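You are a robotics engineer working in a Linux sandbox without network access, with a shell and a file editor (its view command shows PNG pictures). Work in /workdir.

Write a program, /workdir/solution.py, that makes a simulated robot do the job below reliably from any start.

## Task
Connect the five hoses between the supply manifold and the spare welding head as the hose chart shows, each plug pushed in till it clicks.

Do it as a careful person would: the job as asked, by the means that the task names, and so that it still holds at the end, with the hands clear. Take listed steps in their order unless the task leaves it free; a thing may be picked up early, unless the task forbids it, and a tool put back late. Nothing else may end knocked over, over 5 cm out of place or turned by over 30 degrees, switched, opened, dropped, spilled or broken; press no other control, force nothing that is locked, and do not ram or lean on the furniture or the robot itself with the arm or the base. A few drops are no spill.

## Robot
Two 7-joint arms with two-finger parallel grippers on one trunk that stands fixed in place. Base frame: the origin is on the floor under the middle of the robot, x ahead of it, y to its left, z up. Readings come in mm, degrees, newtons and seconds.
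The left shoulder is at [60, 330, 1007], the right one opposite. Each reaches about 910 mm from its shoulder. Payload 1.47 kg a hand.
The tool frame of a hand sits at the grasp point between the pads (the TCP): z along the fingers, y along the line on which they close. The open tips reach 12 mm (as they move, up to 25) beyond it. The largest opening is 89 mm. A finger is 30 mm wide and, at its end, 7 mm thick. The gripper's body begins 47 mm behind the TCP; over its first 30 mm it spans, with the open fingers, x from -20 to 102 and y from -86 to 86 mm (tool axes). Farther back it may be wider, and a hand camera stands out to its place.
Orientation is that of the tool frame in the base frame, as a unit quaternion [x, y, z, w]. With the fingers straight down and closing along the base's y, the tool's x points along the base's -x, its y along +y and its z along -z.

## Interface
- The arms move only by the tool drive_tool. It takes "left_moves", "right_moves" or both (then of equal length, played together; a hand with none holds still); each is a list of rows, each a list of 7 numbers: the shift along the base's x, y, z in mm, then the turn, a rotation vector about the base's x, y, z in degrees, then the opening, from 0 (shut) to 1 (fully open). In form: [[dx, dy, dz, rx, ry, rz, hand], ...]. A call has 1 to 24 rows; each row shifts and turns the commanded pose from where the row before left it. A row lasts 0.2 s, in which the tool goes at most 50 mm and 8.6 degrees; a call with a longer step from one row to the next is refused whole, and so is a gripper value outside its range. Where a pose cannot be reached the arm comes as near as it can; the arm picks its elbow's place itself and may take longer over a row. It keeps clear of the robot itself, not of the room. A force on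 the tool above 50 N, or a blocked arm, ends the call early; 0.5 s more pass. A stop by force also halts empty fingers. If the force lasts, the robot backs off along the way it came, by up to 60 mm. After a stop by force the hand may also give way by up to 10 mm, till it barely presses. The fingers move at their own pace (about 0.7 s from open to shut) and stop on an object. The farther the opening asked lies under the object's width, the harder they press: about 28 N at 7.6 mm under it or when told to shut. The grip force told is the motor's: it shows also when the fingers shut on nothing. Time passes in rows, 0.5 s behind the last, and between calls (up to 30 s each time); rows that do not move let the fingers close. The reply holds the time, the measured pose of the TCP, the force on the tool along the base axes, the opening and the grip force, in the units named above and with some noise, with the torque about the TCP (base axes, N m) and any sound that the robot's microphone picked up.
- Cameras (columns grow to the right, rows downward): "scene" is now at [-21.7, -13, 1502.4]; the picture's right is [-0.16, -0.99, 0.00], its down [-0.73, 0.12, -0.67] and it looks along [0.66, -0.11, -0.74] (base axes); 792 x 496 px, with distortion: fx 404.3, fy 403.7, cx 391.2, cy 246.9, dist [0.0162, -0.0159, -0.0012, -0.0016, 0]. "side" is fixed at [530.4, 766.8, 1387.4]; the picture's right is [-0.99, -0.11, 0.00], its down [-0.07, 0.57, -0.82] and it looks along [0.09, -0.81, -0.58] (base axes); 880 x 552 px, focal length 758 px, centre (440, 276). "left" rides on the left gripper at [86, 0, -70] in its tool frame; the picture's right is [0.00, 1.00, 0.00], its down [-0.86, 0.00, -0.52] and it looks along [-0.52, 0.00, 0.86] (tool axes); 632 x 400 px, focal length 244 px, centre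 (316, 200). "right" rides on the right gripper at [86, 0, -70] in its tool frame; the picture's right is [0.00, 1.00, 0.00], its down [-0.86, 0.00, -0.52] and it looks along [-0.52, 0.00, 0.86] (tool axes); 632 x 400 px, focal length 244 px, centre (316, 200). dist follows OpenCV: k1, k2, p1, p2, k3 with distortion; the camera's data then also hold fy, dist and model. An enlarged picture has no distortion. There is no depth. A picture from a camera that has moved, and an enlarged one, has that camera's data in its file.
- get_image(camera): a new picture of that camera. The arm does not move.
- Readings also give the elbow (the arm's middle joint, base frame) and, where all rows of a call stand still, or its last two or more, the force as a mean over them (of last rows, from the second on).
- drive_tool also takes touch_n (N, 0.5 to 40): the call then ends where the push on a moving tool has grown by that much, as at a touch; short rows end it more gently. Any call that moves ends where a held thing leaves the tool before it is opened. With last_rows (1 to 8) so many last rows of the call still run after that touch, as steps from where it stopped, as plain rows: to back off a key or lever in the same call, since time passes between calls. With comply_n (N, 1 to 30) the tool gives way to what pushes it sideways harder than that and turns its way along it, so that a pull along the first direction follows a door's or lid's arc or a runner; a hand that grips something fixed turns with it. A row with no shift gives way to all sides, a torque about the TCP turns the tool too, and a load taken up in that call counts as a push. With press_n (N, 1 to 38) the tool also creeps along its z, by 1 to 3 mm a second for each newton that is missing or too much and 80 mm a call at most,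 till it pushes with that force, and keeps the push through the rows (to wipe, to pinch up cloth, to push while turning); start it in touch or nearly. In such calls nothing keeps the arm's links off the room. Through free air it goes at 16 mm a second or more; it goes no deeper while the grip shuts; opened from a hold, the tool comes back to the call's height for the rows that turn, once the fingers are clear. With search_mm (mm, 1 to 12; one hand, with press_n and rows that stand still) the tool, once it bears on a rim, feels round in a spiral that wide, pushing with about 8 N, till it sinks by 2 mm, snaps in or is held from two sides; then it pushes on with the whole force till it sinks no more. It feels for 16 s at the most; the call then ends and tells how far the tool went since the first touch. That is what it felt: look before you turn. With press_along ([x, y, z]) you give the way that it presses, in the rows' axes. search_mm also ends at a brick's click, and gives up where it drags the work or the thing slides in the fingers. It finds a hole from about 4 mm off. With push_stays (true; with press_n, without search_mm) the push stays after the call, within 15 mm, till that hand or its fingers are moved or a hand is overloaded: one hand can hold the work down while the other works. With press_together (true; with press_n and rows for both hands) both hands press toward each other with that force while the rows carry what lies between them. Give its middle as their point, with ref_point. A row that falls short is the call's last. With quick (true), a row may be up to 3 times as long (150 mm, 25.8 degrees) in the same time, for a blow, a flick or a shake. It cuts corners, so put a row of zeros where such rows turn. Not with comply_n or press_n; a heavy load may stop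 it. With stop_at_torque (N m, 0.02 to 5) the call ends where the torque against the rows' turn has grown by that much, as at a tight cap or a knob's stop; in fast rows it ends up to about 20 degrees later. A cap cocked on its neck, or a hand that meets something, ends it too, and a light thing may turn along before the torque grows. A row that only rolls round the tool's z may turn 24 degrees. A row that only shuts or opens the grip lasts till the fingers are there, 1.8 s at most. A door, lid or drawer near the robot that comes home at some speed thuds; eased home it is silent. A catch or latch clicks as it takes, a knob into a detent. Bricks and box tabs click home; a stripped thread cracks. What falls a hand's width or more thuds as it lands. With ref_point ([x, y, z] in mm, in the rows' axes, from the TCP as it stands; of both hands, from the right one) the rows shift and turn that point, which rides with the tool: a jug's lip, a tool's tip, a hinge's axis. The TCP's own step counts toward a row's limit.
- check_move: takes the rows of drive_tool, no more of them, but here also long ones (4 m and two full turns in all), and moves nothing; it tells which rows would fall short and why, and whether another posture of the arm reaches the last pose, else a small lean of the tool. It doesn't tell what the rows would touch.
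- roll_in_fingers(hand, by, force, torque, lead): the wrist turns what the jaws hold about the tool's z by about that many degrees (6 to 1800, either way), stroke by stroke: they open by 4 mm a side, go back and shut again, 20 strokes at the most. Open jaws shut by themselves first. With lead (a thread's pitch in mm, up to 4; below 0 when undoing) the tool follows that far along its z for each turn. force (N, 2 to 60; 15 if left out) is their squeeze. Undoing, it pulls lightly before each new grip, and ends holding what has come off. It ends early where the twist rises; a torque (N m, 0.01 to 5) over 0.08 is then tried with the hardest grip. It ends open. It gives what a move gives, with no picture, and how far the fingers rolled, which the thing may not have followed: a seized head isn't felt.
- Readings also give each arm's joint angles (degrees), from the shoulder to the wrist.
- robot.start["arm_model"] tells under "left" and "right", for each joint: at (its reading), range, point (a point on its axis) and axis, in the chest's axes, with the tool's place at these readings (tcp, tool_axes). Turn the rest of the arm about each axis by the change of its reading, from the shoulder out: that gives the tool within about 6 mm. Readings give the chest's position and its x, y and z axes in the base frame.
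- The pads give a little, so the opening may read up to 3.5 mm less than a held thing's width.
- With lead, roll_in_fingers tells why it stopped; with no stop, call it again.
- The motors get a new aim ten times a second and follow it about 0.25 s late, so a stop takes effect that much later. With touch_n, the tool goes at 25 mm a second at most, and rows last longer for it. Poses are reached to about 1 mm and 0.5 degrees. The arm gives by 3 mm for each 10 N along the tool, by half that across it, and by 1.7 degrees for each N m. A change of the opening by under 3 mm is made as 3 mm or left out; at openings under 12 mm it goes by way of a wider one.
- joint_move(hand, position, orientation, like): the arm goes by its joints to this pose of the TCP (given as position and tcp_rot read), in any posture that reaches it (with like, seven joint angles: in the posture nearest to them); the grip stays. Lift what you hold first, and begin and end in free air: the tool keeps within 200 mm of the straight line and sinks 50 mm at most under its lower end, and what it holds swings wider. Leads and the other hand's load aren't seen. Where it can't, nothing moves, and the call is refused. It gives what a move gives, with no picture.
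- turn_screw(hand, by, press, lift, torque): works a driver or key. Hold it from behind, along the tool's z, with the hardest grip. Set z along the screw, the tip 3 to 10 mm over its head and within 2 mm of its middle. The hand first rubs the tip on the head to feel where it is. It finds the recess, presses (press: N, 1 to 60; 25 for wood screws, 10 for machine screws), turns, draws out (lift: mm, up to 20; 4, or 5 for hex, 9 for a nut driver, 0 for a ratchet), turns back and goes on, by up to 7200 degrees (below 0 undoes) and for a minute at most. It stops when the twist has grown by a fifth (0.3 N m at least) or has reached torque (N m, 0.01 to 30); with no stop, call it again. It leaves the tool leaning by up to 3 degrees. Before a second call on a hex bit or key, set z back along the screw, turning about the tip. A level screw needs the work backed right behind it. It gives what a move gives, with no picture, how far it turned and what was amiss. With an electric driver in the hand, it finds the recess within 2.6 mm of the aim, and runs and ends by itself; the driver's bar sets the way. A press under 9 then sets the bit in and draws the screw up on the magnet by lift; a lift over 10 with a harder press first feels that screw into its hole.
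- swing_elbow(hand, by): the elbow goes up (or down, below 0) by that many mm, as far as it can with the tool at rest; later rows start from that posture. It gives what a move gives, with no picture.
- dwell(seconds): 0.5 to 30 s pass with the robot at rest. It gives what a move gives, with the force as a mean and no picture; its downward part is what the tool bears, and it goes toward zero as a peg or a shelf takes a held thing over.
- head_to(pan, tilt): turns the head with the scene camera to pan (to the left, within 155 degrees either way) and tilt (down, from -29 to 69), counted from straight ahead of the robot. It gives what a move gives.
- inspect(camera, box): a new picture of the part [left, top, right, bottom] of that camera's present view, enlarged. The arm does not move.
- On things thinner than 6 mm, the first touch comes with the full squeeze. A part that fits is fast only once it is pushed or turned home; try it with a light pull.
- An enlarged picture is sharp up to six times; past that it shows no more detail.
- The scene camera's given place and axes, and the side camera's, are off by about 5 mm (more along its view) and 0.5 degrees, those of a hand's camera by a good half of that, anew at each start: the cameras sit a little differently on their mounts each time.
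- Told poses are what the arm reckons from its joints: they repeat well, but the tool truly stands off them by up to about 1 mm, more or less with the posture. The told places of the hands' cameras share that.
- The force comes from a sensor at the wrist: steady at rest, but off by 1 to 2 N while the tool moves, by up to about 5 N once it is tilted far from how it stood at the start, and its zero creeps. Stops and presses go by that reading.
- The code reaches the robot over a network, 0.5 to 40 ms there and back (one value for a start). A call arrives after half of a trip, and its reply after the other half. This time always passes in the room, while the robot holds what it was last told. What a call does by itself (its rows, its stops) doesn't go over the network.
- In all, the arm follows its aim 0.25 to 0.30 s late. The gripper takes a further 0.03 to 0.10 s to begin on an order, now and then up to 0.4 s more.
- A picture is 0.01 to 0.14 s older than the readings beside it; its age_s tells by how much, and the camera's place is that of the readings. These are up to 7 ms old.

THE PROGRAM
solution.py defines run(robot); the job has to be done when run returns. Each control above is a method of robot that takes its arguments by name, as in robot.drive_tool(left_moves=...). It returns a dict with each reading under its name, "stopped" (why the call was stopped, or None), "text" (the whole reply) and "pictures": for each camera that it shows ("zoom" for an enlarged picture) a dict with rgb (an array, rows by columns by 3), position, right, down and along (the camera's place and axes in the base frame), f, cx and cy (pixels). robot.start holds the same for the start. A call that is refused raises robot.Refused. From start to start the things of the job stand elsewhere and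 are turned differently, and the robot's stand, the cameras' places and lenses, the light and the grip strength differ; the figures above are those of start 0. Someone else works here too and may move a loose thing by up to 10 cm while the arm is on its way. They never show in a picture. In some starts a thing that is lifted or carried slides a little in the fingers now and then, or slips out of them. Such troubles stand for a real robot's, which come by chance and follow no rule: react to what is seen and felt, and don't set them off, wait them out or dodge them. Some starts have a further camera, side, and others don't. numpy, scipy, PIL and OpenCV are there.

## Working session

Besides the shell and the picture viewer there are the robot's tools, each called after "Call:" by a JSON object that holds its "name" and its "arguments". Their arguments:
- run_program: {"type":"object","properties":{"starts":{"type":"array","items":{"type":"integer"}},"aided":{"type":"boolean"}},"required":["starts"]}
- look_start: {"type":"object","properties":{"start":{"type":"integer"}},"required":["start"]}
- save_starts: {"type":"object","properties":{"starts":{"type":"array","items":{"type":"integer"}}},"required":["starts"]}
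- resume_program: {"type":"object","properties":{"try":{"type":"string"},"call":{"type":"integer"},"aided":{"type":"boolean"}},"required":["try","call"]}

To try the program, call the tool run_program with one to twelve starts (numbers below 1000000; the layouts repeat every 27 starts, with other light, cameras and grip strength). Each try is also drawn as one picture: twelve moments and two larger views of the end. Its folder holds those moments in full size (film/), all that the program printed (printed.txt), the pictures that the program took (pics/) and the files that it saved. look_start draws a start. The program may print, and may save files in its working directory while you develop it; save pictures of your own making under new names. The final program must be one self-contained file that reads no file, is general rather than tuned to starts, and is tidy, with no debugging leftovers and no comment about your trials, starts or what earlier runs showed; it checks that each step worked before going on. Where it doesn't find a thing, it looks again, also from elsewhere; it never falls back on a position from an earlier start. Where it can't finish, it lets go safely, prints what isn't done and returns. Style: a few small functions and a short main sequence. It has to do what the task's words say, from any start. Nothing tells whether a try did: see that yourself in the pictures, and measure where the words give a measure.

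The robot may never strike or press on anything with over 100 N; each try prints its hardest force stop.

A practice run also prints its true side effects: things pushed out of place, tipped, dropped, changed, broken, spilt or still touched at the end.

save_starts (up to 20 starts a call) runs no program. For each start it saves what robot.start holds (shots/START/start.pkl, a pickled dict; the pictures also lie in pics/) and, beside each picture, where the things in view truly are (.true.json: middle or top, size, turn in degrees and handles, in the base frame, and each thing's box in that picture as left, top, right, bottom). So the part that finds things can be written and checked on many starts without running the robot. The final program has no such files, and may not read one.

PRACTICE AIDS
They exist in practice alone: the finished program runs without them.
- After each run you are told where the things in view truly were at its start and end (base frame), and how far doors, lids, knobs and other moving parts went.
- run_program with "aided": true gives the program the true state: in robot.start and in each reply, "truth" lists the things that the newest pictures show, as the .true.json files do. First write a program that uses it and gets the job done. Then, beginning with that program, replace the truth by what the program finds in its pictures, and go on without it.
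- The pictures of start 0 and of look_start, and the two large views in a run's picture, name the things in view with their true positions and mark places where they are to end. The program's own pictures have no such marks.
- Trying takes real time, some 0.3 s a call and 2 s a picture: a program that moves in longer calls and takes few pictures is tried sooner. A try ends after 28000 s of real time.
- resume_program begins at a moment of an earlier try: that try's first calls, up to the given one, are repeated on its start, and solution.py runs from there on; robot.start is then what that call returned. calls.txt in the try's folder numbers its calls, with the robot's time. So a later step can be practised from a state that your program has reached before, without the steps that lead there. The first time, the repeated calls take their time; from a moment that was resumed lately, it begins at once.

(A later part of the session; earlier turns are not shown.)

Call:
{"name": "run_program", "arguments": {"starts": [224,225,226,227,228,229,230,231,232,233,234,235], "aided": false}}

```text
start 224: the program ran to its end; ended at 973 s after 397 calls; force stops 0; side effects: none; picture: runs/044_start224/film.png
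truly, at the start (base frame, mm): blue hose middle [691.0, 295.0, 769.0]; blue hose plug middle [685.0, 135.0, 747.0], turned -16.0 degrees; blue hose plug middle [640.0, 147.0, 747.0], turned -16.0 degrees; red hose middle [526.0, -129.0, 744.0]; red hose plug middle [545.0, 35.0, 747.0], turned -12.0 degrees; red hose plug middle [589.0, 23.0, 747.0], turned -2.0 degrees; green hose middle [624.0, 332.0, 744.0]; green hose plug middle [583.0, 172.0, 747.0], turned 170.0 degrees; green hose plug middle [540.0, 190.0, 747.0], turned -117.0 degrees; yellow hose middle [681.0, -100.0, 744.0]; yellow hose plug middle [651.0, 62.0, 747.0], turned 42.0 degrees; yellow hose plug middle [697.0, 63.0, 747.0], turned 145.0 degrees; white hose middle [771.0, -376.0, 744.0]; white hose plug middle [630.0, -460.0, 747.0], turned 153.0 degrees; white hose plug middle [612.0, -418.0, 747.0], turned -104.0 degrees
truly, at the end (base frame, mm): blue hose middle [598.0, 81.0, 796.0]; blue hose plug middle [718.0, -64.0, 798.0], turned 89.0 degrees; blue hose plug middle [718.0, 268.0, 798.0], turned -64.0 degrees; red hose middle [580.0, 55.0, 775.0]; red hose plug middle [718.0, 220.0, 798.0], turned -89.0 degrees; red hose plug middle [718.0, -112.0, 798.0], turned 91.0 degrees; green hose middle [635.0, 78.0, 800.0]; green hose plug middle [718.0, -160.0, 798.0], turned 89.0 degrees; green hose plug middle [718.0, 315.0, 798.0], turned -81.0 degrees; yellow hose middle [583.0, -37.0, 773.0]; yellow hose plug middle [718.0, 124.0, 798.0], turned -78.0 degrees; yellow hose plug middle [718.0, -208.0, 798.0], turned 88.0 degrees; white hose middle [615.0, -42.0, 805.0]; white hose plug middle [718.0, -256.0, 798.0], turned -74.0 degrees; white hose plug middle [718.0, 172.0, 798.0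], turned -90.0 degrees
all five hoses are connected

start 225: the program ran to its end; ended at 1036 s after 421 calls; force stops 0; side effects: none; picture: runs/044_start225/film.png
truly, at the start (base frame, mm): blue hose middle [709.0, 196.0, 744.0]; blue hose plug middle [706.0, 29.0, 747.0], turned -31.0 degrees; blue hose plug middle [666.0, 52.0, 747.0], turned 151.0 degrees; red hose middle [587.0, -153.0, 744.0]; red hose plug middle [565.0, 11.0, 747.0], turned 173.0 degrees; red hose plug middle [611.0, 10.0, 747.0], turned 142.0 degrees; green hose middle [563.0, 359.0, 744.0]; green hose plug middle [589.0, 196.0, 747.0], turned -139.0 degrees; green hose plug middle [543.0, 195.0, 747.0], turned -36.0 degrees; yellow hose middle [553.0, -229.0, 745.0]; yellow hose plug middle [537.0, -65.0, 747.0], turned -1.0 degrees; yellow hose plug middle [577.0, -67.0, 747.0], turned -3.0 degrees; white hose middle [774.0, -458.0, 744.0]; white hose plug middle [611.0, -436.0, 747.0], turned 114.0 degrees; white hose plug middle [623.0, -392.0, 747.0], turned -143.0 degrees
truly, at the end (base frame, mm): blue hose middle [596.0, 99.0, 774.0]; blue hose plug middle [718.0, -64.0, 798.0], turned 90.0 degrees; blue hose plug middle [718.0, 268.0, 798.0], turned -36.0 degrees; red hose middle [582.0, 55.0, 774.0]; red hose plug middle [718.0, -112.0, 798.0], turned -90.0 degrees; red hose plug middle [718.0, 220.0, 798.0], turned 93.0 degrees; green hose middle [627.0, 78.0, 790.0]; green hose plug middle [718.0, 316.0, 798.0], turned -89.0 degrees; green hose plug middle [718.0, -160.0, 798.0], turned 89.0 degrees; yellow hose middle [587.0, -39.0, 769.0]; yellow hose plug middle [718.0, -208.0, 798.0], turned -87.0 degrees; yellow hose plug middle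 [718.0, 124.0, 798.0], turned -90.0 degrees; white hose middle [618.0, -42.0, 797.0]; white hose plug middle [718.0, -256.0, 798.0], turned -96.0 degrees; white hose plug middle [718.0, 172.0, 798.0], turned -89.0 degrees
all five hoses are connected

start 226: the program ran to its end; ended at 1046 s after 430 calls; force stops 0; side effects: none; picture: runs/044_start226/film.png
truly, at the start (base frame, mm): blue hose middle [691.0, 252.0, 744.0]; blue hose plug middle [697.0, 87.0, 747.0], turned -146.0 degrees; blue hose plug middle [651.0, 92.0, 747.0], turned -43.0 degrees; red hose middle [621.0, -210.0, 744.0]; red hose plug middle [623.0, -45.0, 747.0], turned 31.0 degrees; red hose plug middle [669.0, -52.0, 747.0], turned 134.0 degrees; green hose middle [538.0, 213.0, 744.0]; green hose plug middle [581.0, 54.0, 747.0], turned -133.0 degrees; green hose plug middle [536.0, 48.0, 747.0], turned -30.0 degrees; yellow hose middle [513.0, -215.0, 744.0]; yellow hose plug middle [514.0, -50.0, 747.0], turned -8.0 degrees; yellow hose plug middle [560.0, -57.0, 747.0], turned -8.0 degrees; white hose middle [814.0, -349.0, 744.0]; white hose plug middle [695.0, -463.0, 747.0], turned 166.0 degrees; white hose plug middle [668.0, -426.0, 747.0], turned -91.0 degrees
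truly, at the end (base frame, mm): blue hose middle [584.0, 105.0, 772.0]; blue hose plug middle [718.0, -64.0, 798.0], turned -94.0 degrees; blue hose plug middle [718.0, 268.0, 798.0], turned 91.0 degrees; red hose middle [586.0, 56.0, 767.0]; red hose plug middle [718.0, -112.0, 798.0], turned -72.0 degrees; red hose plug middle [718.0, 220.0, 798.0], turned -90.0 degrees; green hose middle [625.0, 78.0, 790.0]; green hose plug middle [718.0, 316.0, 798.0], turned -89.0 degrees; green hose plug middle [718.0, -159.0, 798.0], turned 86.0 degrees; yellow hose middle [587.0, -39.0, 780.0]; yellow hose plug middle [718.0, -208.0, 798.0], turned -74.0 degrees; yellow hose plug middle [718.0, 124.0, 798.0], turned -90.0 degrees; white hose middle [614.0, -41.0, 795.0]; white hose plug middle [718.0, -256.0, 798.0], turned 77.0 degrees; white hose plug middle [718.0, 172.0, 798.0], turned -89.0 degrees
all five hoses are connected

start 227: the program ran to its end; ended at 1109 s after 443 calls; force stops 0; side effects: none; picture: runs/044_start227/film.png
truly, at the start (base frame, mm): blue hose middle [574.0, 207.0, 744.0]; blue hose plug middle [661.0, 67.0, 747.0], turned -116.0 degrees; blue hose plug middle [618.0, 48.0, 747.0], turned -14.0 degrees; red hose middle [687.0, -181.0, 744.0]; red hose plug middle [626.0, -41.0, 747.0], turned -150.0 degrees; red hose plug middle [665.0, -17.0, 747.0], turned -169.0 degrees; green hose middle [700.0, 384.0, 744.0]; green hose plug middle [697.0, 219.0, 747.0], turned -149.0 degrees; green hose plug middle [652.0, 226.0, 747.0], turned -46.0 degrees; yellow hose middle [574.0, -91.0, 744.0]; yellow hose plug middle [515.0, 63.0, 747.0], turned 136.0 degrees; yellow hose plug middle [560.0, 73.0, 747.0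], turned 82.0 degrees; white hose middle [751.0, -412.0, 744.0]; white hose plug middle [600.0, -478.0, 747.0], turned 146.0 degrees; white hose plug middle [588.0, -434.0, 747.0], turned -112.0 degrees
truly, at the end (base frame, mm): blue hose middle [582.0, 102.0, 775.0]; blue hose plug middle [718.0, 268.0, 798.0], turned -90.0 degrees; blue hose plug middle [718.0, -64.0, 798.0], turned 90.0 degrees; red hose middle [582.0, 52.0, 772.0]; red hose plug middle [718.0, 220.0, 798.0], turned -89.0 degrees; red hose plug middle [717.0, -112.0, 798.0], turned 82.0 degrees; green hose middle [626.0, 78.0, 793.0]; green hose plug middle [718.0, -160.0, 798.0], turned -92.0 degrees; green hose plug middle [718.0, 315.0, 798.0], turned 92.0 degrees; yellow hose middle [584.0, -42.0, 773.0]; yellow hose plug middle [718.0, 124.0, 798.0], turned -87.0 degrees; yellow hose plug middle [718.0, -208.0, 798.0], turned 89.0 degrees; white hose middle [616.0, -43.0, 801.0]; white hose plug middle [718.0, -256.0, 798.0], turned -85.0 degrees; white hose plug middle [718.0, 172.0, 798.0], turned -89.0 degrees
all five hoses are connected

start 228: the program ran to its end; ended at 1285 s after 524 calls; force stops 0; side effects: none; picture: runs/044_start228/film.png
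truly, at the start (base frame, mm): blue hose middle [706.0, 203.0, 744.0]; blue hose plug middle [705.0, 36.0, 747.0], turned -27.0 degrees; blue hose plug middle [663.0, 55.0, 747.0], turned 156.0 degrees; red hose middle [522.0, -144.0, 744.0]; red hose plug middle [517.0, 21.0, 747.0], turned 34.0 degrees; red hose plug middle [563.0, 16.0, 747.0], turned 136.0 degrees; green hose middle [488.0, 393.0, 735.0]; green hose plug middle [558.0, 246.0, 747.0], turned 20.0 degrees; green hose plug middle [514.0, 231.0, 747.0], turned 19.0 degrees; yellow hose middle [591.0, -282.0, 744.0]; yellow hose plug middle [592.0, -120.0, 747.0], turned 166.0 degrees; yellow hose plug middle [638.0, -122.0, 747.0], turned 140.0 degrees; white hose middle [784.0, -392.0, 744.0]; white hose plug middle [625.0, -435.0, 747.0], turned 146.0 degrees; white hose plug middle [620.0, -389.0, 747.0], turned 103.0 degrees
truly, at the end (base frame, mm): blue hose middle [590.0, 100.0, 772.0]; blue hose plug middle [718.0, -64.0, 798.0], turned 90.0 degrees; blue hose plug middle [718.0, 268.0, 798.0], turned -72.0 degrees; red hose middle [582.0, 49.0, 776.0]; red hose plug middle [718.0, -112.0, 798.0], turned -91.0 degrees; red hose plug middle [718.0, 220.0, 798.0], turned 90.0 degrees; green hose middle [626.0, 79.0, 789.0]; green hose plug middle [718.0, 315.0, 798.0], turned 92.0 degrees; green hose plug middle [718.0, -159.0, 798.0], turned 88.0 degrees; yellow hose middle [587.0, -38.0, 779.0]; yellow hose plug middle [718.0, -208.0, 798.0], turned -79.0 degrees; yellow hose plug middle [718.0, 124.0, 798.0], turned -89.0 degrees; white hose middle [614.0, -42.0, 790.0]; white hose plug middle [718.0, -256.0, 798.0], turned -88.0 degrees; white hose plug middle [718.0, 172.0, 798.0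], turned -90.0 degrees
all five hoses are connected

start 229: the program ran to its end; ended at 1111 s after 439 calls; force stops 0; side effects: none; picture: runs/044_start229/film.png
truly, at the start (base frame, mm): blue hose middle [684.0, 296.0, 744.0]; blue hose plug middle [695.0, 131.0, 747.0], turned -144.0 degrees; blue hose plug middle [649.0, 135.0, 747.0], turned -41.0 degrees; red hose middle [662.0, -139.0, 744.0]; red hose plug middle [671.0, 25.0, 747.0], turned 29.0 degrees; red hose plug middle [716.0, 16.0, 747.0], turned 131.0 degrees; green hose middle [585.0, 203.0, 744.0]; green hose plug middle [586.0, 38.0, 747.0], turned -148.0 degrees; green hose plug middle [540.0, 44.0, 747.0], turned -45.0 degrees; yellow hose middle [570.0, -196.0, 744.0]; yellow hose plug middle [582.0, -32.0, 747.0], turned 28.0 degrees; yellow hose plug middle [627.0, -42.0, 747.0], turned 131.0 degrees; white hose middle [724.0, -396.0, 744.0]; white hose plug middle [564.0, -434.0, 747.0], turned 136.0 degrees; white hose plug middle [560.0, -389.0, 747.0], turned -122.0 degrees
truly, at the end (base frame, mm): blue hose middle [582.0, 97.0, 773.0]; blue hose plug middle [718.0, -64.0, 798.0], turned -92.0 degrees; blue hose plug middle [718.0, 268.0, 798.0], turned 91.0 degrees; red hose middle [588.0, 60.0, 770.0]; red hose plug middle [718.0, -112.0, 798.0], turned -67.0 degrees; red hose plug middle [718.0, 220.0, 798.0], turned -90.0 degrees; green hose middle [630.0, 78.0, 799.0]; green hose plug middle [718.0, -160.0, 798.0], turned 89.0 degrees; green hose plug middle [718.0, 316.0, 798.0], turned -89.0 degrees; yellow hose middle [583.0, -43.0, 776.0]; yellow hose plug middle [718.0, -208.0, 798.0], turned -90.0 degrees; yellow hose plug middle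 [718.0, 124.0, 798.0], turned 91.0 degrees; white hose middle [617.0, -39.0, 809.0]; white hose plug middle [718.0, -256.0, 798.0], turned -100.0 degrees; white hose plug middle [718.0, 172.0, 798.0], turned -90.0 degrees
all five hoses are connected

start 230: the program ran to its end; ended at 1216 s after 481 calls; force stops 0; side effects: none; picture: runs/044_start230/film.png
truly, at the start (base frame, mm): blue hose middle [568.0, 277.0, 746.0]; blue hose plug middle [698.0, 172.0, 747.0], turned 75.0 degrees; blue hose plug middle [635.0, 122.0, 747.0], turned 72.0 degrees; red hose middle [714.0, -246.0, 744.0]; red hose plug middle [656.0, -102.0, 747.0], turned -152.0 degrees; red hose plug middle [696.0, -80.0, 747.0], turned 33.0 degrees; green hose middle [591.0, 225.0, 745.0]; green hose plug middle [572.0, 62.0, 747.0], turned 164.0 degrees; green hose plug middle [513.0, 76.0, 747.0], turned 69.0 degrees; yellow hose middle [625.0, -109.0, 744.0]; yellow hose plug middle [619.0, 42.0, 747.0], turned -168.0 degrees; yellow hose plug middle [663.0, 53.0, 747.0], turned 16.0 degrees; white hose middle [744.0, -408.0, 744.0]; white hose plug middle [582.0, -435.0, 747.0], turned -119.0 degrees; white hose plug middle [581.0, -390.0, 747.0], turned 126.0 degrees
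truly, at the end (base frame, mm): blue hose middle [580.0, 103.0, 775.0]; blue hose plug middle [718.0, 268.0, 798.0], turned -89.0 degrees; blue hose plug middle [718.0, -64.0, 798.0], turned 87.0 degrees; red hose middle [592.0, 50.0, 776.0]; red hose plug middle [718.0, -112.0, 798.0], turned -91.0 degrees; red hose plug middle [718.0, 220.0, 798.0], turned 92.0 degrees; green hose middle [623.0, 77.0, 793.0]; green hose plug middle [718.0, 316.0, 798.0], turned -89.0 degrees; green hose plug middle [718.0, -159.0, 798.0], turned 86.0 degrees; yellow hose middle [586.0, -40.0, 775.0]; yellow hose plug middle [718.0, 123.0, 798.0], turned -88.0 degrees; yellow hose plug middle [718.0, -208.0, 798.0], turned 89.0 degrees; white hose middle [612.0, -44.0, 801.0]; white hose plug middle [718.0, -256.0, 798.0], turned -62.0 degrees; white hose plug middle [718.0, 172.0, 798.0], turned -90.0 degrees
all five hoses are connected

start 231: the program ran to its end; ended at 1113 s after 445 calls; force stops 0; side effects: none; picture: runs/044_start231/film.png
truly, at the start (base frame, mm): blue hose middle [650.0, 192.0, 744.0]; blue hose plug middle [694.0, 32.0, 747.0], turned 5.0 degrees; blue hose plug middle [647.0, 28.0, 747.0], turned 6.0 degrees; red hose middle [598.0, -118.0, 745.0]; red hose plug middle [532.0, 33.0, 747.0], turned -166.0 degrees; red hose plug middle [576.0, 45.0, 747.0], turned -164.0 degrees; green hose middle [628.0, 389.0, 744.0]; green hose plug middle [556.0, 243.0, 747.0], turned 149.0 degrees; green hose plug middle [541.0, 251.0, 747.0], turned -176.0 degrees; yellow hose middle [596.0, -203.0, 744.0]; yellow hose plug middle [537.0, -50.0, 747.0], turned -175.0 degrees; yellow hose plug middle [582.0, -39.0, 747.0],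 turned 17.0 degrees; white hose middle [761.0, -314.0, 744.0]; white hose plug middle [629.0, -401.0, 747.0], turned -55.0 degrees; white hose plug middle [601.0, -364.0, 747.0], turned 132.0 degrees
truly, at the end (base frame, mm): blue hose middle [587.0, 95.0, 773.0]; blue hose plug middle [718.0, -64.0, 798.0], turned 90.0 degrees; blue hose plug middle [718.0, 268.0, 798.0], turned -72.0 degrees; red hose middle [582.0, 60.0, 775.0]; red hose plug middle [718.0, 220.0, 798.0], turned -89.0 degrees; red hose plug middle [718.0, -112.0, 798.0], turned 90.0 degrees; green hose middle [627.0, 78.0, 791.0]; green hose plug middle [718.0, -160.0, 798.0], turned -91.0 degrees; green hose plug middle [718.0, 315.0, 798.0], turned 92.0 degrees; yellow hose middle [592.0, -35.0, 774.0]; yellow hose plug middle [718.0, -208.0, 798.0], turned -78.0 degrees; yellow hose plug middle [718.0, 124.0, 798.0], turned -90.0 degrees; white hose middle [614.0, -39.0, 787.0]; white hose plug middle [718.0, -256.0, 798.0], turned -93.0 degrees; white hose plug middle [718.0, 172.0, 798.0], turned -89.0 degrees
all five hoses are connected

start 232: the program ran to its end; ended at 1099 s after 442 calls; force stops 0; side effects: none; picture: runs/044_start232/film.png
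truly, at the start (base frame, mm): blue hose middle [689.0, 164.0, 748.0]; blue hose plug middle [758.0, 13.0, 747.0], turned 9.0 degrees; blue hose plug middle [713.0, 5.0, 747.0], turned 126.0 degrees; red hose middle [558.0, -142.0, 746.0]; red hose plug middle [543.0, 21.0, 747.0], turned -8.0 degrees; red hose plug middle [589.0, 13.0, 747.0], turned 170.0 degrees; green hose middle [669.0, 269.0, 744.0]; green hose plug middle [686.0, 104.0, 747.0], turned -21.0 degrees; green hose plug middle [645.0, 124.0, 747.0], turned 155.0 degrees; yellow hose middle [600.0, -232.0, 744.0]; yellow hose plug middle [540.0, -78.0, 747.0], turned 159.0 degrees; yellow hose plug middle [585.0, -67.0, 747.0], turned 15.0 degrees; white hose middle [736.0, -346.0, 744.0]; white hose plug middle [616.0, -457.0, 747.0], turned -67.0 degrees; white hose plug middle [588.0, -421.0, 747.0], turned -77.0 degrees
truly, at the end (base frame, mm): blue hose middle [584.0, 96.0, 772.0]; blue hose plug middle [718.0, -64.0, 798.0], turned -92.0 degrees; blue hose plug middle [718.0, 268.0, 798.0], turned 90.0 degrees; red hose middle [585.0, 69.0, 768.0]; red hose plug middle [718.0, -112.0, 798.0], turned -90.0 degrees; red hose plug middle [718.0, 220.0, 798.0], turned 91.0 degrees; green hose middle [630.0, 80.0, 792.0]; green hose plug middle [718.0, -160.0, 798.0], turned -92.0 degrees; green hose plug middle [718.0, 316.0, 798.0], turned 92.0 degrees; yellow hose middle [588.0, -38.0, 787.0]; yellow hose plug middle [718.0, -208.0, 798.0], turned -80.0 degrees; yellow hose plug middle [718.0, 124.0, 798.0], turned -90.0 degrees; white hose middle [615.0, -41.0, 795.0]; white hose plug middle [718.0, -256.0, 798.0], turned -78.0 degrees; white hose plug middle [718.0, 172.0, 798.0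], turned -90.0 degrees
all five hoses are connected

start 233: the program ran to its end; ended at 1081 s after 447 calls; force stops 0; side effects: none; picture: runs/044_start233/film.png
truly, at the start (base frame, mm): blue hose middle [708.0, 357.0, 745.0]; blue hose plug middle [694.0, 191.0, 747.0], turned 171.0 degrees; blue hose plug middle [680.0, 202.0, 747.0], turned 179.0 degrees; red hose middle [713.0, -209.0, 786.0]; red hose plug middle [653.0, -84.0, 747.0], turned 32.0 degrees; red hose plug middle [693.0, -60.0, 747.0], turned 31.0 degrees; green hose middle [653.0, 316.0, 746.0]; green hose plug middle [583.0, 173.0, 749.0], turned 123.0 degrees; green hose plug middle [556.0, 186.0, 747.0], turned 141.0 degrees; yellow hose middle [626.0, -225.0, 744.0]; yellow hose plug middle [538.0, -85.0, 747.0], turned 152.0 degrees; yellow hose plug middle [581.0, -66.0, 747.0], turned 89.0 degrees; white hose middle [700.0, -384.0, 744.0]; white hose plug middle [544.0, -436.0, 747.0], turned -132.0 degrees; white hose plug middle [535.0, -390.0, 747.0], turned 165.0 degrees
truly, at the end (base frame, mm): blue hose middle [585.0, 105.0, 777.0]; blue hose plug middle [718.0, -64.0, 798.0], turned -92.0 degrees; blue hose plug middle [718.0, 268.0, 798.0], turned 91.0 degrees; red hose middle [595.0, 47.0, 773.0]; red hose plug middle [718.0, -112.0, 798.0], turned -86.0 degrees; red hose plug middle [718.0, 220.0, 798.0], turned -85.0 degrees; green hose middle [625.0, 78.0, 786.0]; green hose plug middle [718.0, 316.0, 798.0], turned -89.0 degrees; green hose plug middle [718.0, -159.0, 798.0], turned 86.0 degrees; yellow hose middle [588.0, -40.0, 772.0]; yellow hose plug middle [718.0, -208.0, 798.0], turned -70.0 degrees; yellow hose plug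 middle [718.0, 124.0, 798.0], turned -90.0 degrees; white hose middle [619.0, -42.0, 796.0]; white hose plug middle [718.0, -256.0, 798.0], turned -73.0 degrees; white hose plug middle [718.0, 172.0, 798.0], turned -90.0 degrees
setback: something lies under the left hand
all five hoses are connected

start 234: the program ran to its end; ended at 1003 s after 401 calls; force stops 0; side effects: none; picture: runs/044_start234/film.png
truly, at the start (base frame, mm): blue hose middle [618.0, 164.0, 744.0]; blue hose plug middle [727.0, 43.0, 747.0], turned 28.0 degrees; blue hose plug middle [691.0, 14.0, 747.0], turned -51.0 degrees; red hose middle [670.0, -119.0, 744.0]; red hose plug middle [580.0, 19.0, 747.0], turned 136.0 degrees; red hose plug middle [621.0, 38.0, 747.0], turned 114.0 degrees; green hose middle [489.0, 298.0, 736.0]; green hose plug middle [561.0, 151.0, 747.0], turned 19.0 degrees; green hose plug middle [516.0, 136.0, 747.0], turned 20.0 degrees; yellow hose middle [538.0, -259.0, 744.0]; yellow hose plug middle [527.0, -95.0, 747.0], turned 36.0 degrees; yellow hose plug middle [573.0, -98.0, 747.0], turned 139.0 degrees; white hose middle [813.0, -355.0, 744.0]; white hose plug middle [695.0, -469.0, 747.0], turned 166.0 degrees; white hose plug middle [668.0, -432.0, 747.0], turned -91.0 degrees
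truly, at the end (base frame, mm): blue hose middle [586.0, 96.0, 777.0]; blue hose plug middle [718.0, -64.0, 798.0], turned 90.0 degrees; blue hose plug middle [718.0, 268.0, 798.0], turned -82.0 degrees; red hose middle [584.0, 61.0, 778.0]; red hose plug middle [718.0, -112.0, 798.0], turned -90.0 degrees; red hose plug middle [718.0, 220.0, 798.0], turned 92.0 degrees; green hose middle [639.0, 80.0, 798.0]; green hose plug middle [718.0, -160.0, 798.0], turned 88.0 degrees; green hose plug middle [718.0, 315.0, 798.0], turned 92.0 degrees; yellow hose middle [585.0, -38.0, 780.0]; yellow hose plug middle [718.0, -208.0, 798.0], turned -67.0 degrees; yellow hose plug middle [718.0, 124.0, 798.0], turned -90.0 degrees; white hose middle [605.0, -42.0, 787.0]; white hose plug middle [718.0, 172.0, 798.0], turned -89.0 degrees; white hose plug middle [718.0, -256.0, 798.0], turned -39.0 degrees
all five hoses are connected

start 235: the program ran to its end; ended at 1275 s after 529 calls; force stops 0; side effects: none; picture: runs/044_start235/film.png
truly, at the start (base frame, mm): blue hose middle [612.0, 336.0, 744.0]; blue hose plug middle [663.0, 179.0, 747.0], turned -130.0 degrees; blue hose plug middle [618.0, 171.0, 747.0], turned -27.0 degrees; red hose middle [686.0, -54.0, 745.0]; red hose plug middle [637.0, 54.0, 747.0], turned 5.0 degrees; red hose plug middle [683.0, 58.0, 747.0], turned -175.0 degrees; green hose middle [526.0, 213.0, 744.0]; green hose plug middle [572.0, 55.0, 747.0], turned -132.0 degrees; green hose plug middle [526.0, 48.0, 747.0], turned -29.0 degrees; yellow hose middle [701.0, -172.0, 750.0]; yellow hose plug middle [653.0, -32.0, 748.0], turned 24.0 degrees; yellow hose plug middle [691.0, -7.0, 747.0], turned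 11.0 degrees; white hose middle [719.0, -346.0, 744.0]; white hose plug middle [575.0, -426.0, 747.0], turned -90.0 degrees; white hose plug middle [558.0, -383.0, 747.0], turned 136.0 degrees
truly, at the end (base frame, mm): blue hose middle [594.0, 102.0, 781.0]; blue hose plug middle [718.0, 268.0, 798.0], turned -89.0 degrees; blue hose plug middle [718.0, -64.0, 798.0], turned -92.0 degrees; red hose middle [631.0, 72.0, 794.0]; red hose plug middle [718.0, -111.0, 798.0], turned -75.0 degrees; red hose plug middle [718.0, 219.0, 798.0], turned -88.0 degrees; green hose middle [625.0, 78.0, 790.0]; green hose plug middle [718.0, 315.0, 798.0], turned -88.0 degrees; green hose plug middle [718.0, -160.0, 798.0], turned -93.0 degrees; yellow hose middle [595.0, -46.0, 770.0]; yellow hose plug middle [718.0, -208.0, 798.0], turned -91.0 degrees; yellow hose plug middle [718.0, 124.0, 798.0], turned -92.0 degrees; white hose middle [618.0, -42.0, 797.0]; white hose plug middle [718.0, -256.0, 798.0], turned -85.0 degrees; white hose plug middle [718.0, 172.0, 798.0], turned -89.0 degrees
all five hoses are connected
```

```bash
cd /workdir && cp solution.py old/solution_v12.py && rm -rf old/parts_v12 && cp -r parts old/parts_v12 && cat tmp/presses.py && python3 tmp/presses.py 044; cat tmp/fin.py; python3 tmp/fin.py 044; ls runs/044_start224 | head -20
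```

```text
import sys,glob,re
for run in sys.argv[1:]:
  for d in sorted(glob.glob(f'runs/{run}_start*')):
    L=[l.split() for l in open(d+'/calls.txt') if re.match(r'\d+ ',l)]
    t=[float(l[1]) for l in L]; k=[l[3] for l in L]
    dt=[0]+[b-a for a,b in zip(t,t[1:])]
    runs=[];n=0
    for i in range(len(L)):
        if k[i]=='drive_tool' and 2.05<=dt[i]<=2.35: n+=1
        else:
            if n>=3: runs.append(f'{n}@{L[i][0]}' if n>=7 else str(n))
            n=0
    print(d.split('/')[1],' '.join(runs))
044_start224 4 3 3 3 3 3 3 3 3 3
044_start225 3 3 4 3 3 3 4 4 4 4
044_start226 5 3 3 4 4 3 3 3 5 3
044_start227 3 4 3 3 3 5 3 3 3 3
044_start228 3 4 3 3 3 3 4 3 7@437 4 3 3
044_start229 3 3 3 3 4 4 5 3 4 3
044_start230 3 3 3 3 3 3 3 3 3 3
044_start231 3 3 3 3 3 3 4 3 3 7@418 3
044_start232 3 4 3 3 4 3 3 3 3 3
044_start233 3 3 3 3 5 4 3 3 4 3
044_start234 3 3 3 3 3 3 3 5 3 3
044_start235 3 3 3 3 3 3 3 3 3 3 3
import sys,glob,cv2,numpy as np
run=sys.argv[1]; out=[]
for d in sorted(glob.glob(f'runs/{run}_start*')):
    fs=sorted((f for f in glob.glob(d+'/pics/*_zoom.png')),key=lambda f:int(f.split('/')[-1].split('_')[0]))[-2:]
    ims=[cv2.resize(cv2.imread(f),(400,253),interpolation=cv2.INTER_AREA)[30:190] for f in fs]
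    im=np.hstack(ims); cv2.putText(im,d.split('start')[1],(3,16),0,.6,(255,255,255),2); out.append(im)
out+=[out[0]*0]*(len(out)%2)
cv2.imwrite('tmp/a.png',np.vstack([np.hstack(out[i:i+2]) for i in range(0,len(out),2)]))
calls.txt
film
film.png
pics
printed.txt
solution.py
```

View /workdir/tmp/a.png

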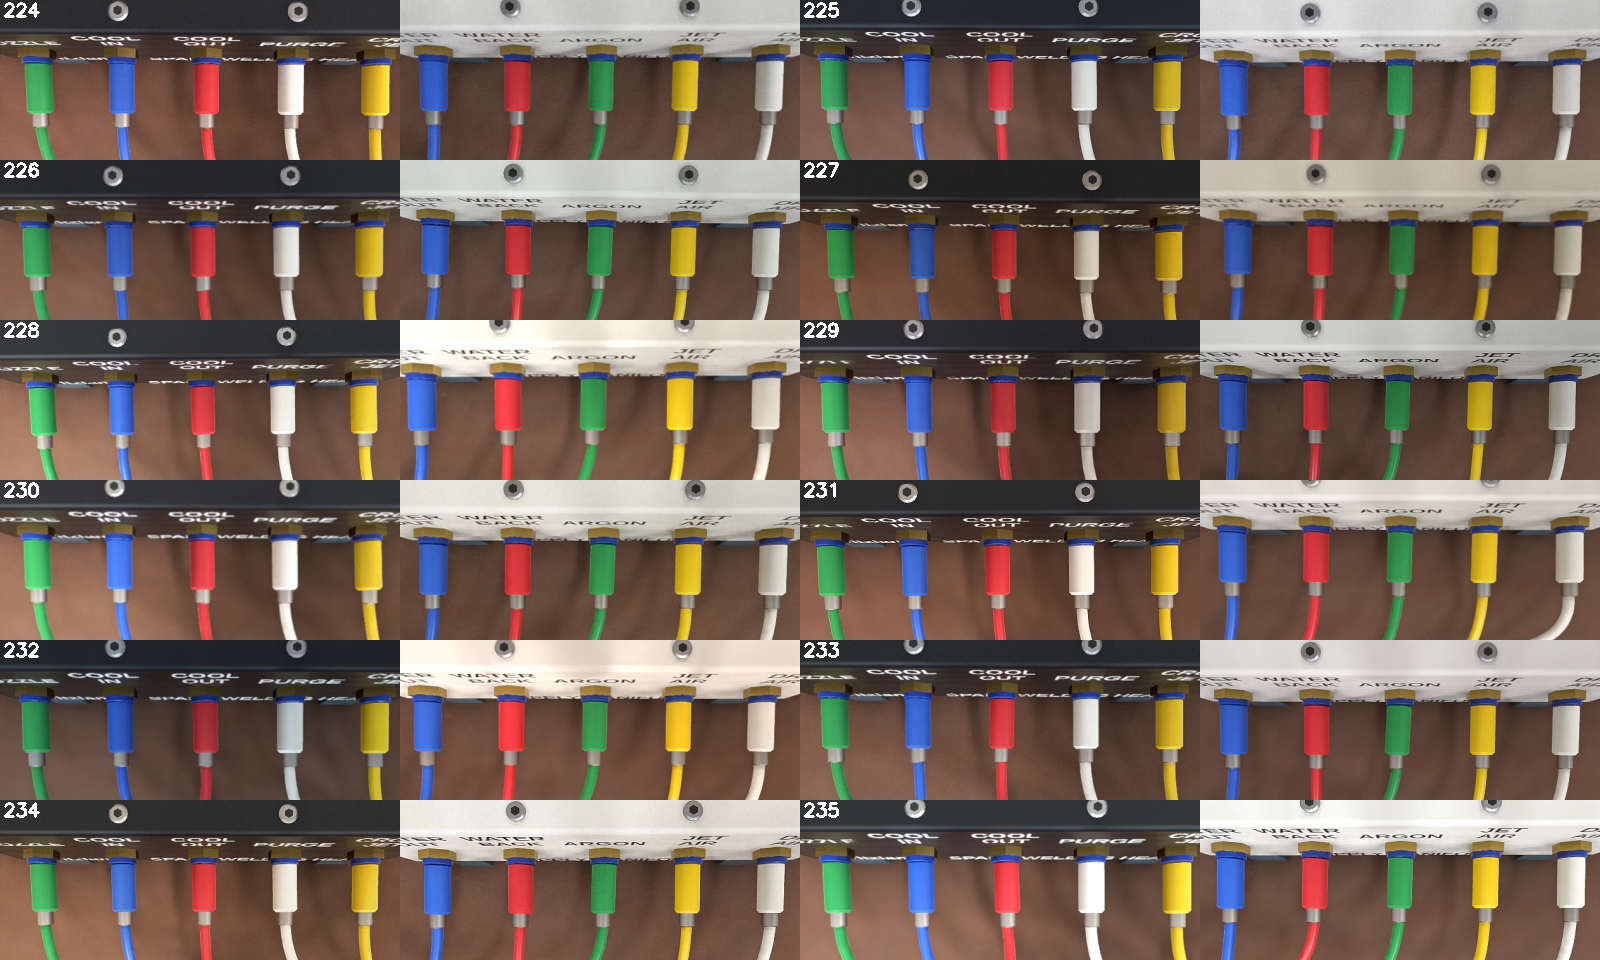

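```bash
cd /workdir && sed -n '415,460p' runs/044_start228/calls.txt | cut -c1-200; echo ------; sed -n '400,446p' runs/044_start231/calls.txt | cut -c1-200
```

```text
415 1008.1 s dwell
416 1008.1 s inspect
417 1009.7 s drive_tool
418 1013.6 s drive_tool
419 1014.7 s drive_tool
420 1024.7 s drive_tool
421 1034.6 s drive_tool
422 1036.3 s drive_tool
423 1043.0 s drive_tool
424 1045.2 s drive_tool
425 1046.2 s dwell
426 1046.2 s inspect
427 1047.2 s drive_tool
428 1048.2 s drive_tool
429 1050.9 s drive_tool
430 1053.1 s drive_tool
431 1055.2 s drive_tool
432 1057.4 s drive_tool
433 1059.6 s drive_tool
434 1061.8 s drive_tool
435 1063.9 s drive_tool
436 1066.1 s drive_tool
437 1067.1 s drive_tool
438 1071.2 s drive_tool
439 1075.0 s drive_tool
440 1076.0 s dwell
441 1076.0 s inspect
442 1077.5 s drive_tool
443 1078.6 s drive_tool
444 1080.1 s drive_tool
445 1083.4 s drive_tool
446 1085.6 s drive_tool
447 1087.8 s drive_tool
448 1089.9 s drive_tool
449 1092.2 s drive_tool
450 1096.3 s drive_tool
451 1099.1 s drive_tool
452 1101.0 s joint_move
453 1104.6 s drive_tool
454 1105.6 s dwell
455 1105.6 s inspect
456 1109.2 s drive_tool
457 1109.3 s inspect
458 1109.3 s inspect
459 1113.8 s drive_tool
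460 1117.1 s drive_tool
------
400 1010.8 s drive_tool
401 1012.9 s drive_tool
402 1014.7 s drive_tool
403 1018.9 s drive_tool
404 1022.0 s drive_tool
405 1023.1 s dwell
406 1023.1 s inspect
407 1024.5 s drive_tool
408 1025.7 s drive_tool
409 1028.1 s drive_tool
410 1045.3 s drive_tool
411 1047.4 s drive_tool
412 1049.6 s drive_tool
413 1051.8 s drive_tool
414 1053.9 s drive_tool
415 1056.1 s drive_tool
416 1058.3 s drive_tool
417 1060.4 s drive_tool
418 1062.2 s drive_tool
419 1066.4 s drive_tool
420 1069.3 s drive_tool
421 1073.1 s drive_tool
422 1074.1 s dwell
423 1074.2 s inspect
424 1076.3 s drive_tool
425 1079.8 s drive_tool
426 1080.8 s drive_tool
427 1083.0 s drive_tool
428 1085.2 s drive_tool
429 1087.3 s drive_tool
430 1088.3 s drive_tool
431 1092.5 s drive_tool
432 1093.6 s drive_tool
433 1094.7 s dwell
434 1094.7 s inspect
435 1097.7 s drive_tool
436 1097.8 s inspect
437 1097.8 s inspect
438 1100.7 s drive_tool
439 1101.8 s dwell
440 1101.8 s inspect
441 1104.8 s drive_tool
442 1107.7 s drive_tool
443 1108.8 s dwell
444 1108.8 s inspect
445 1112.7 s drive_tool
```

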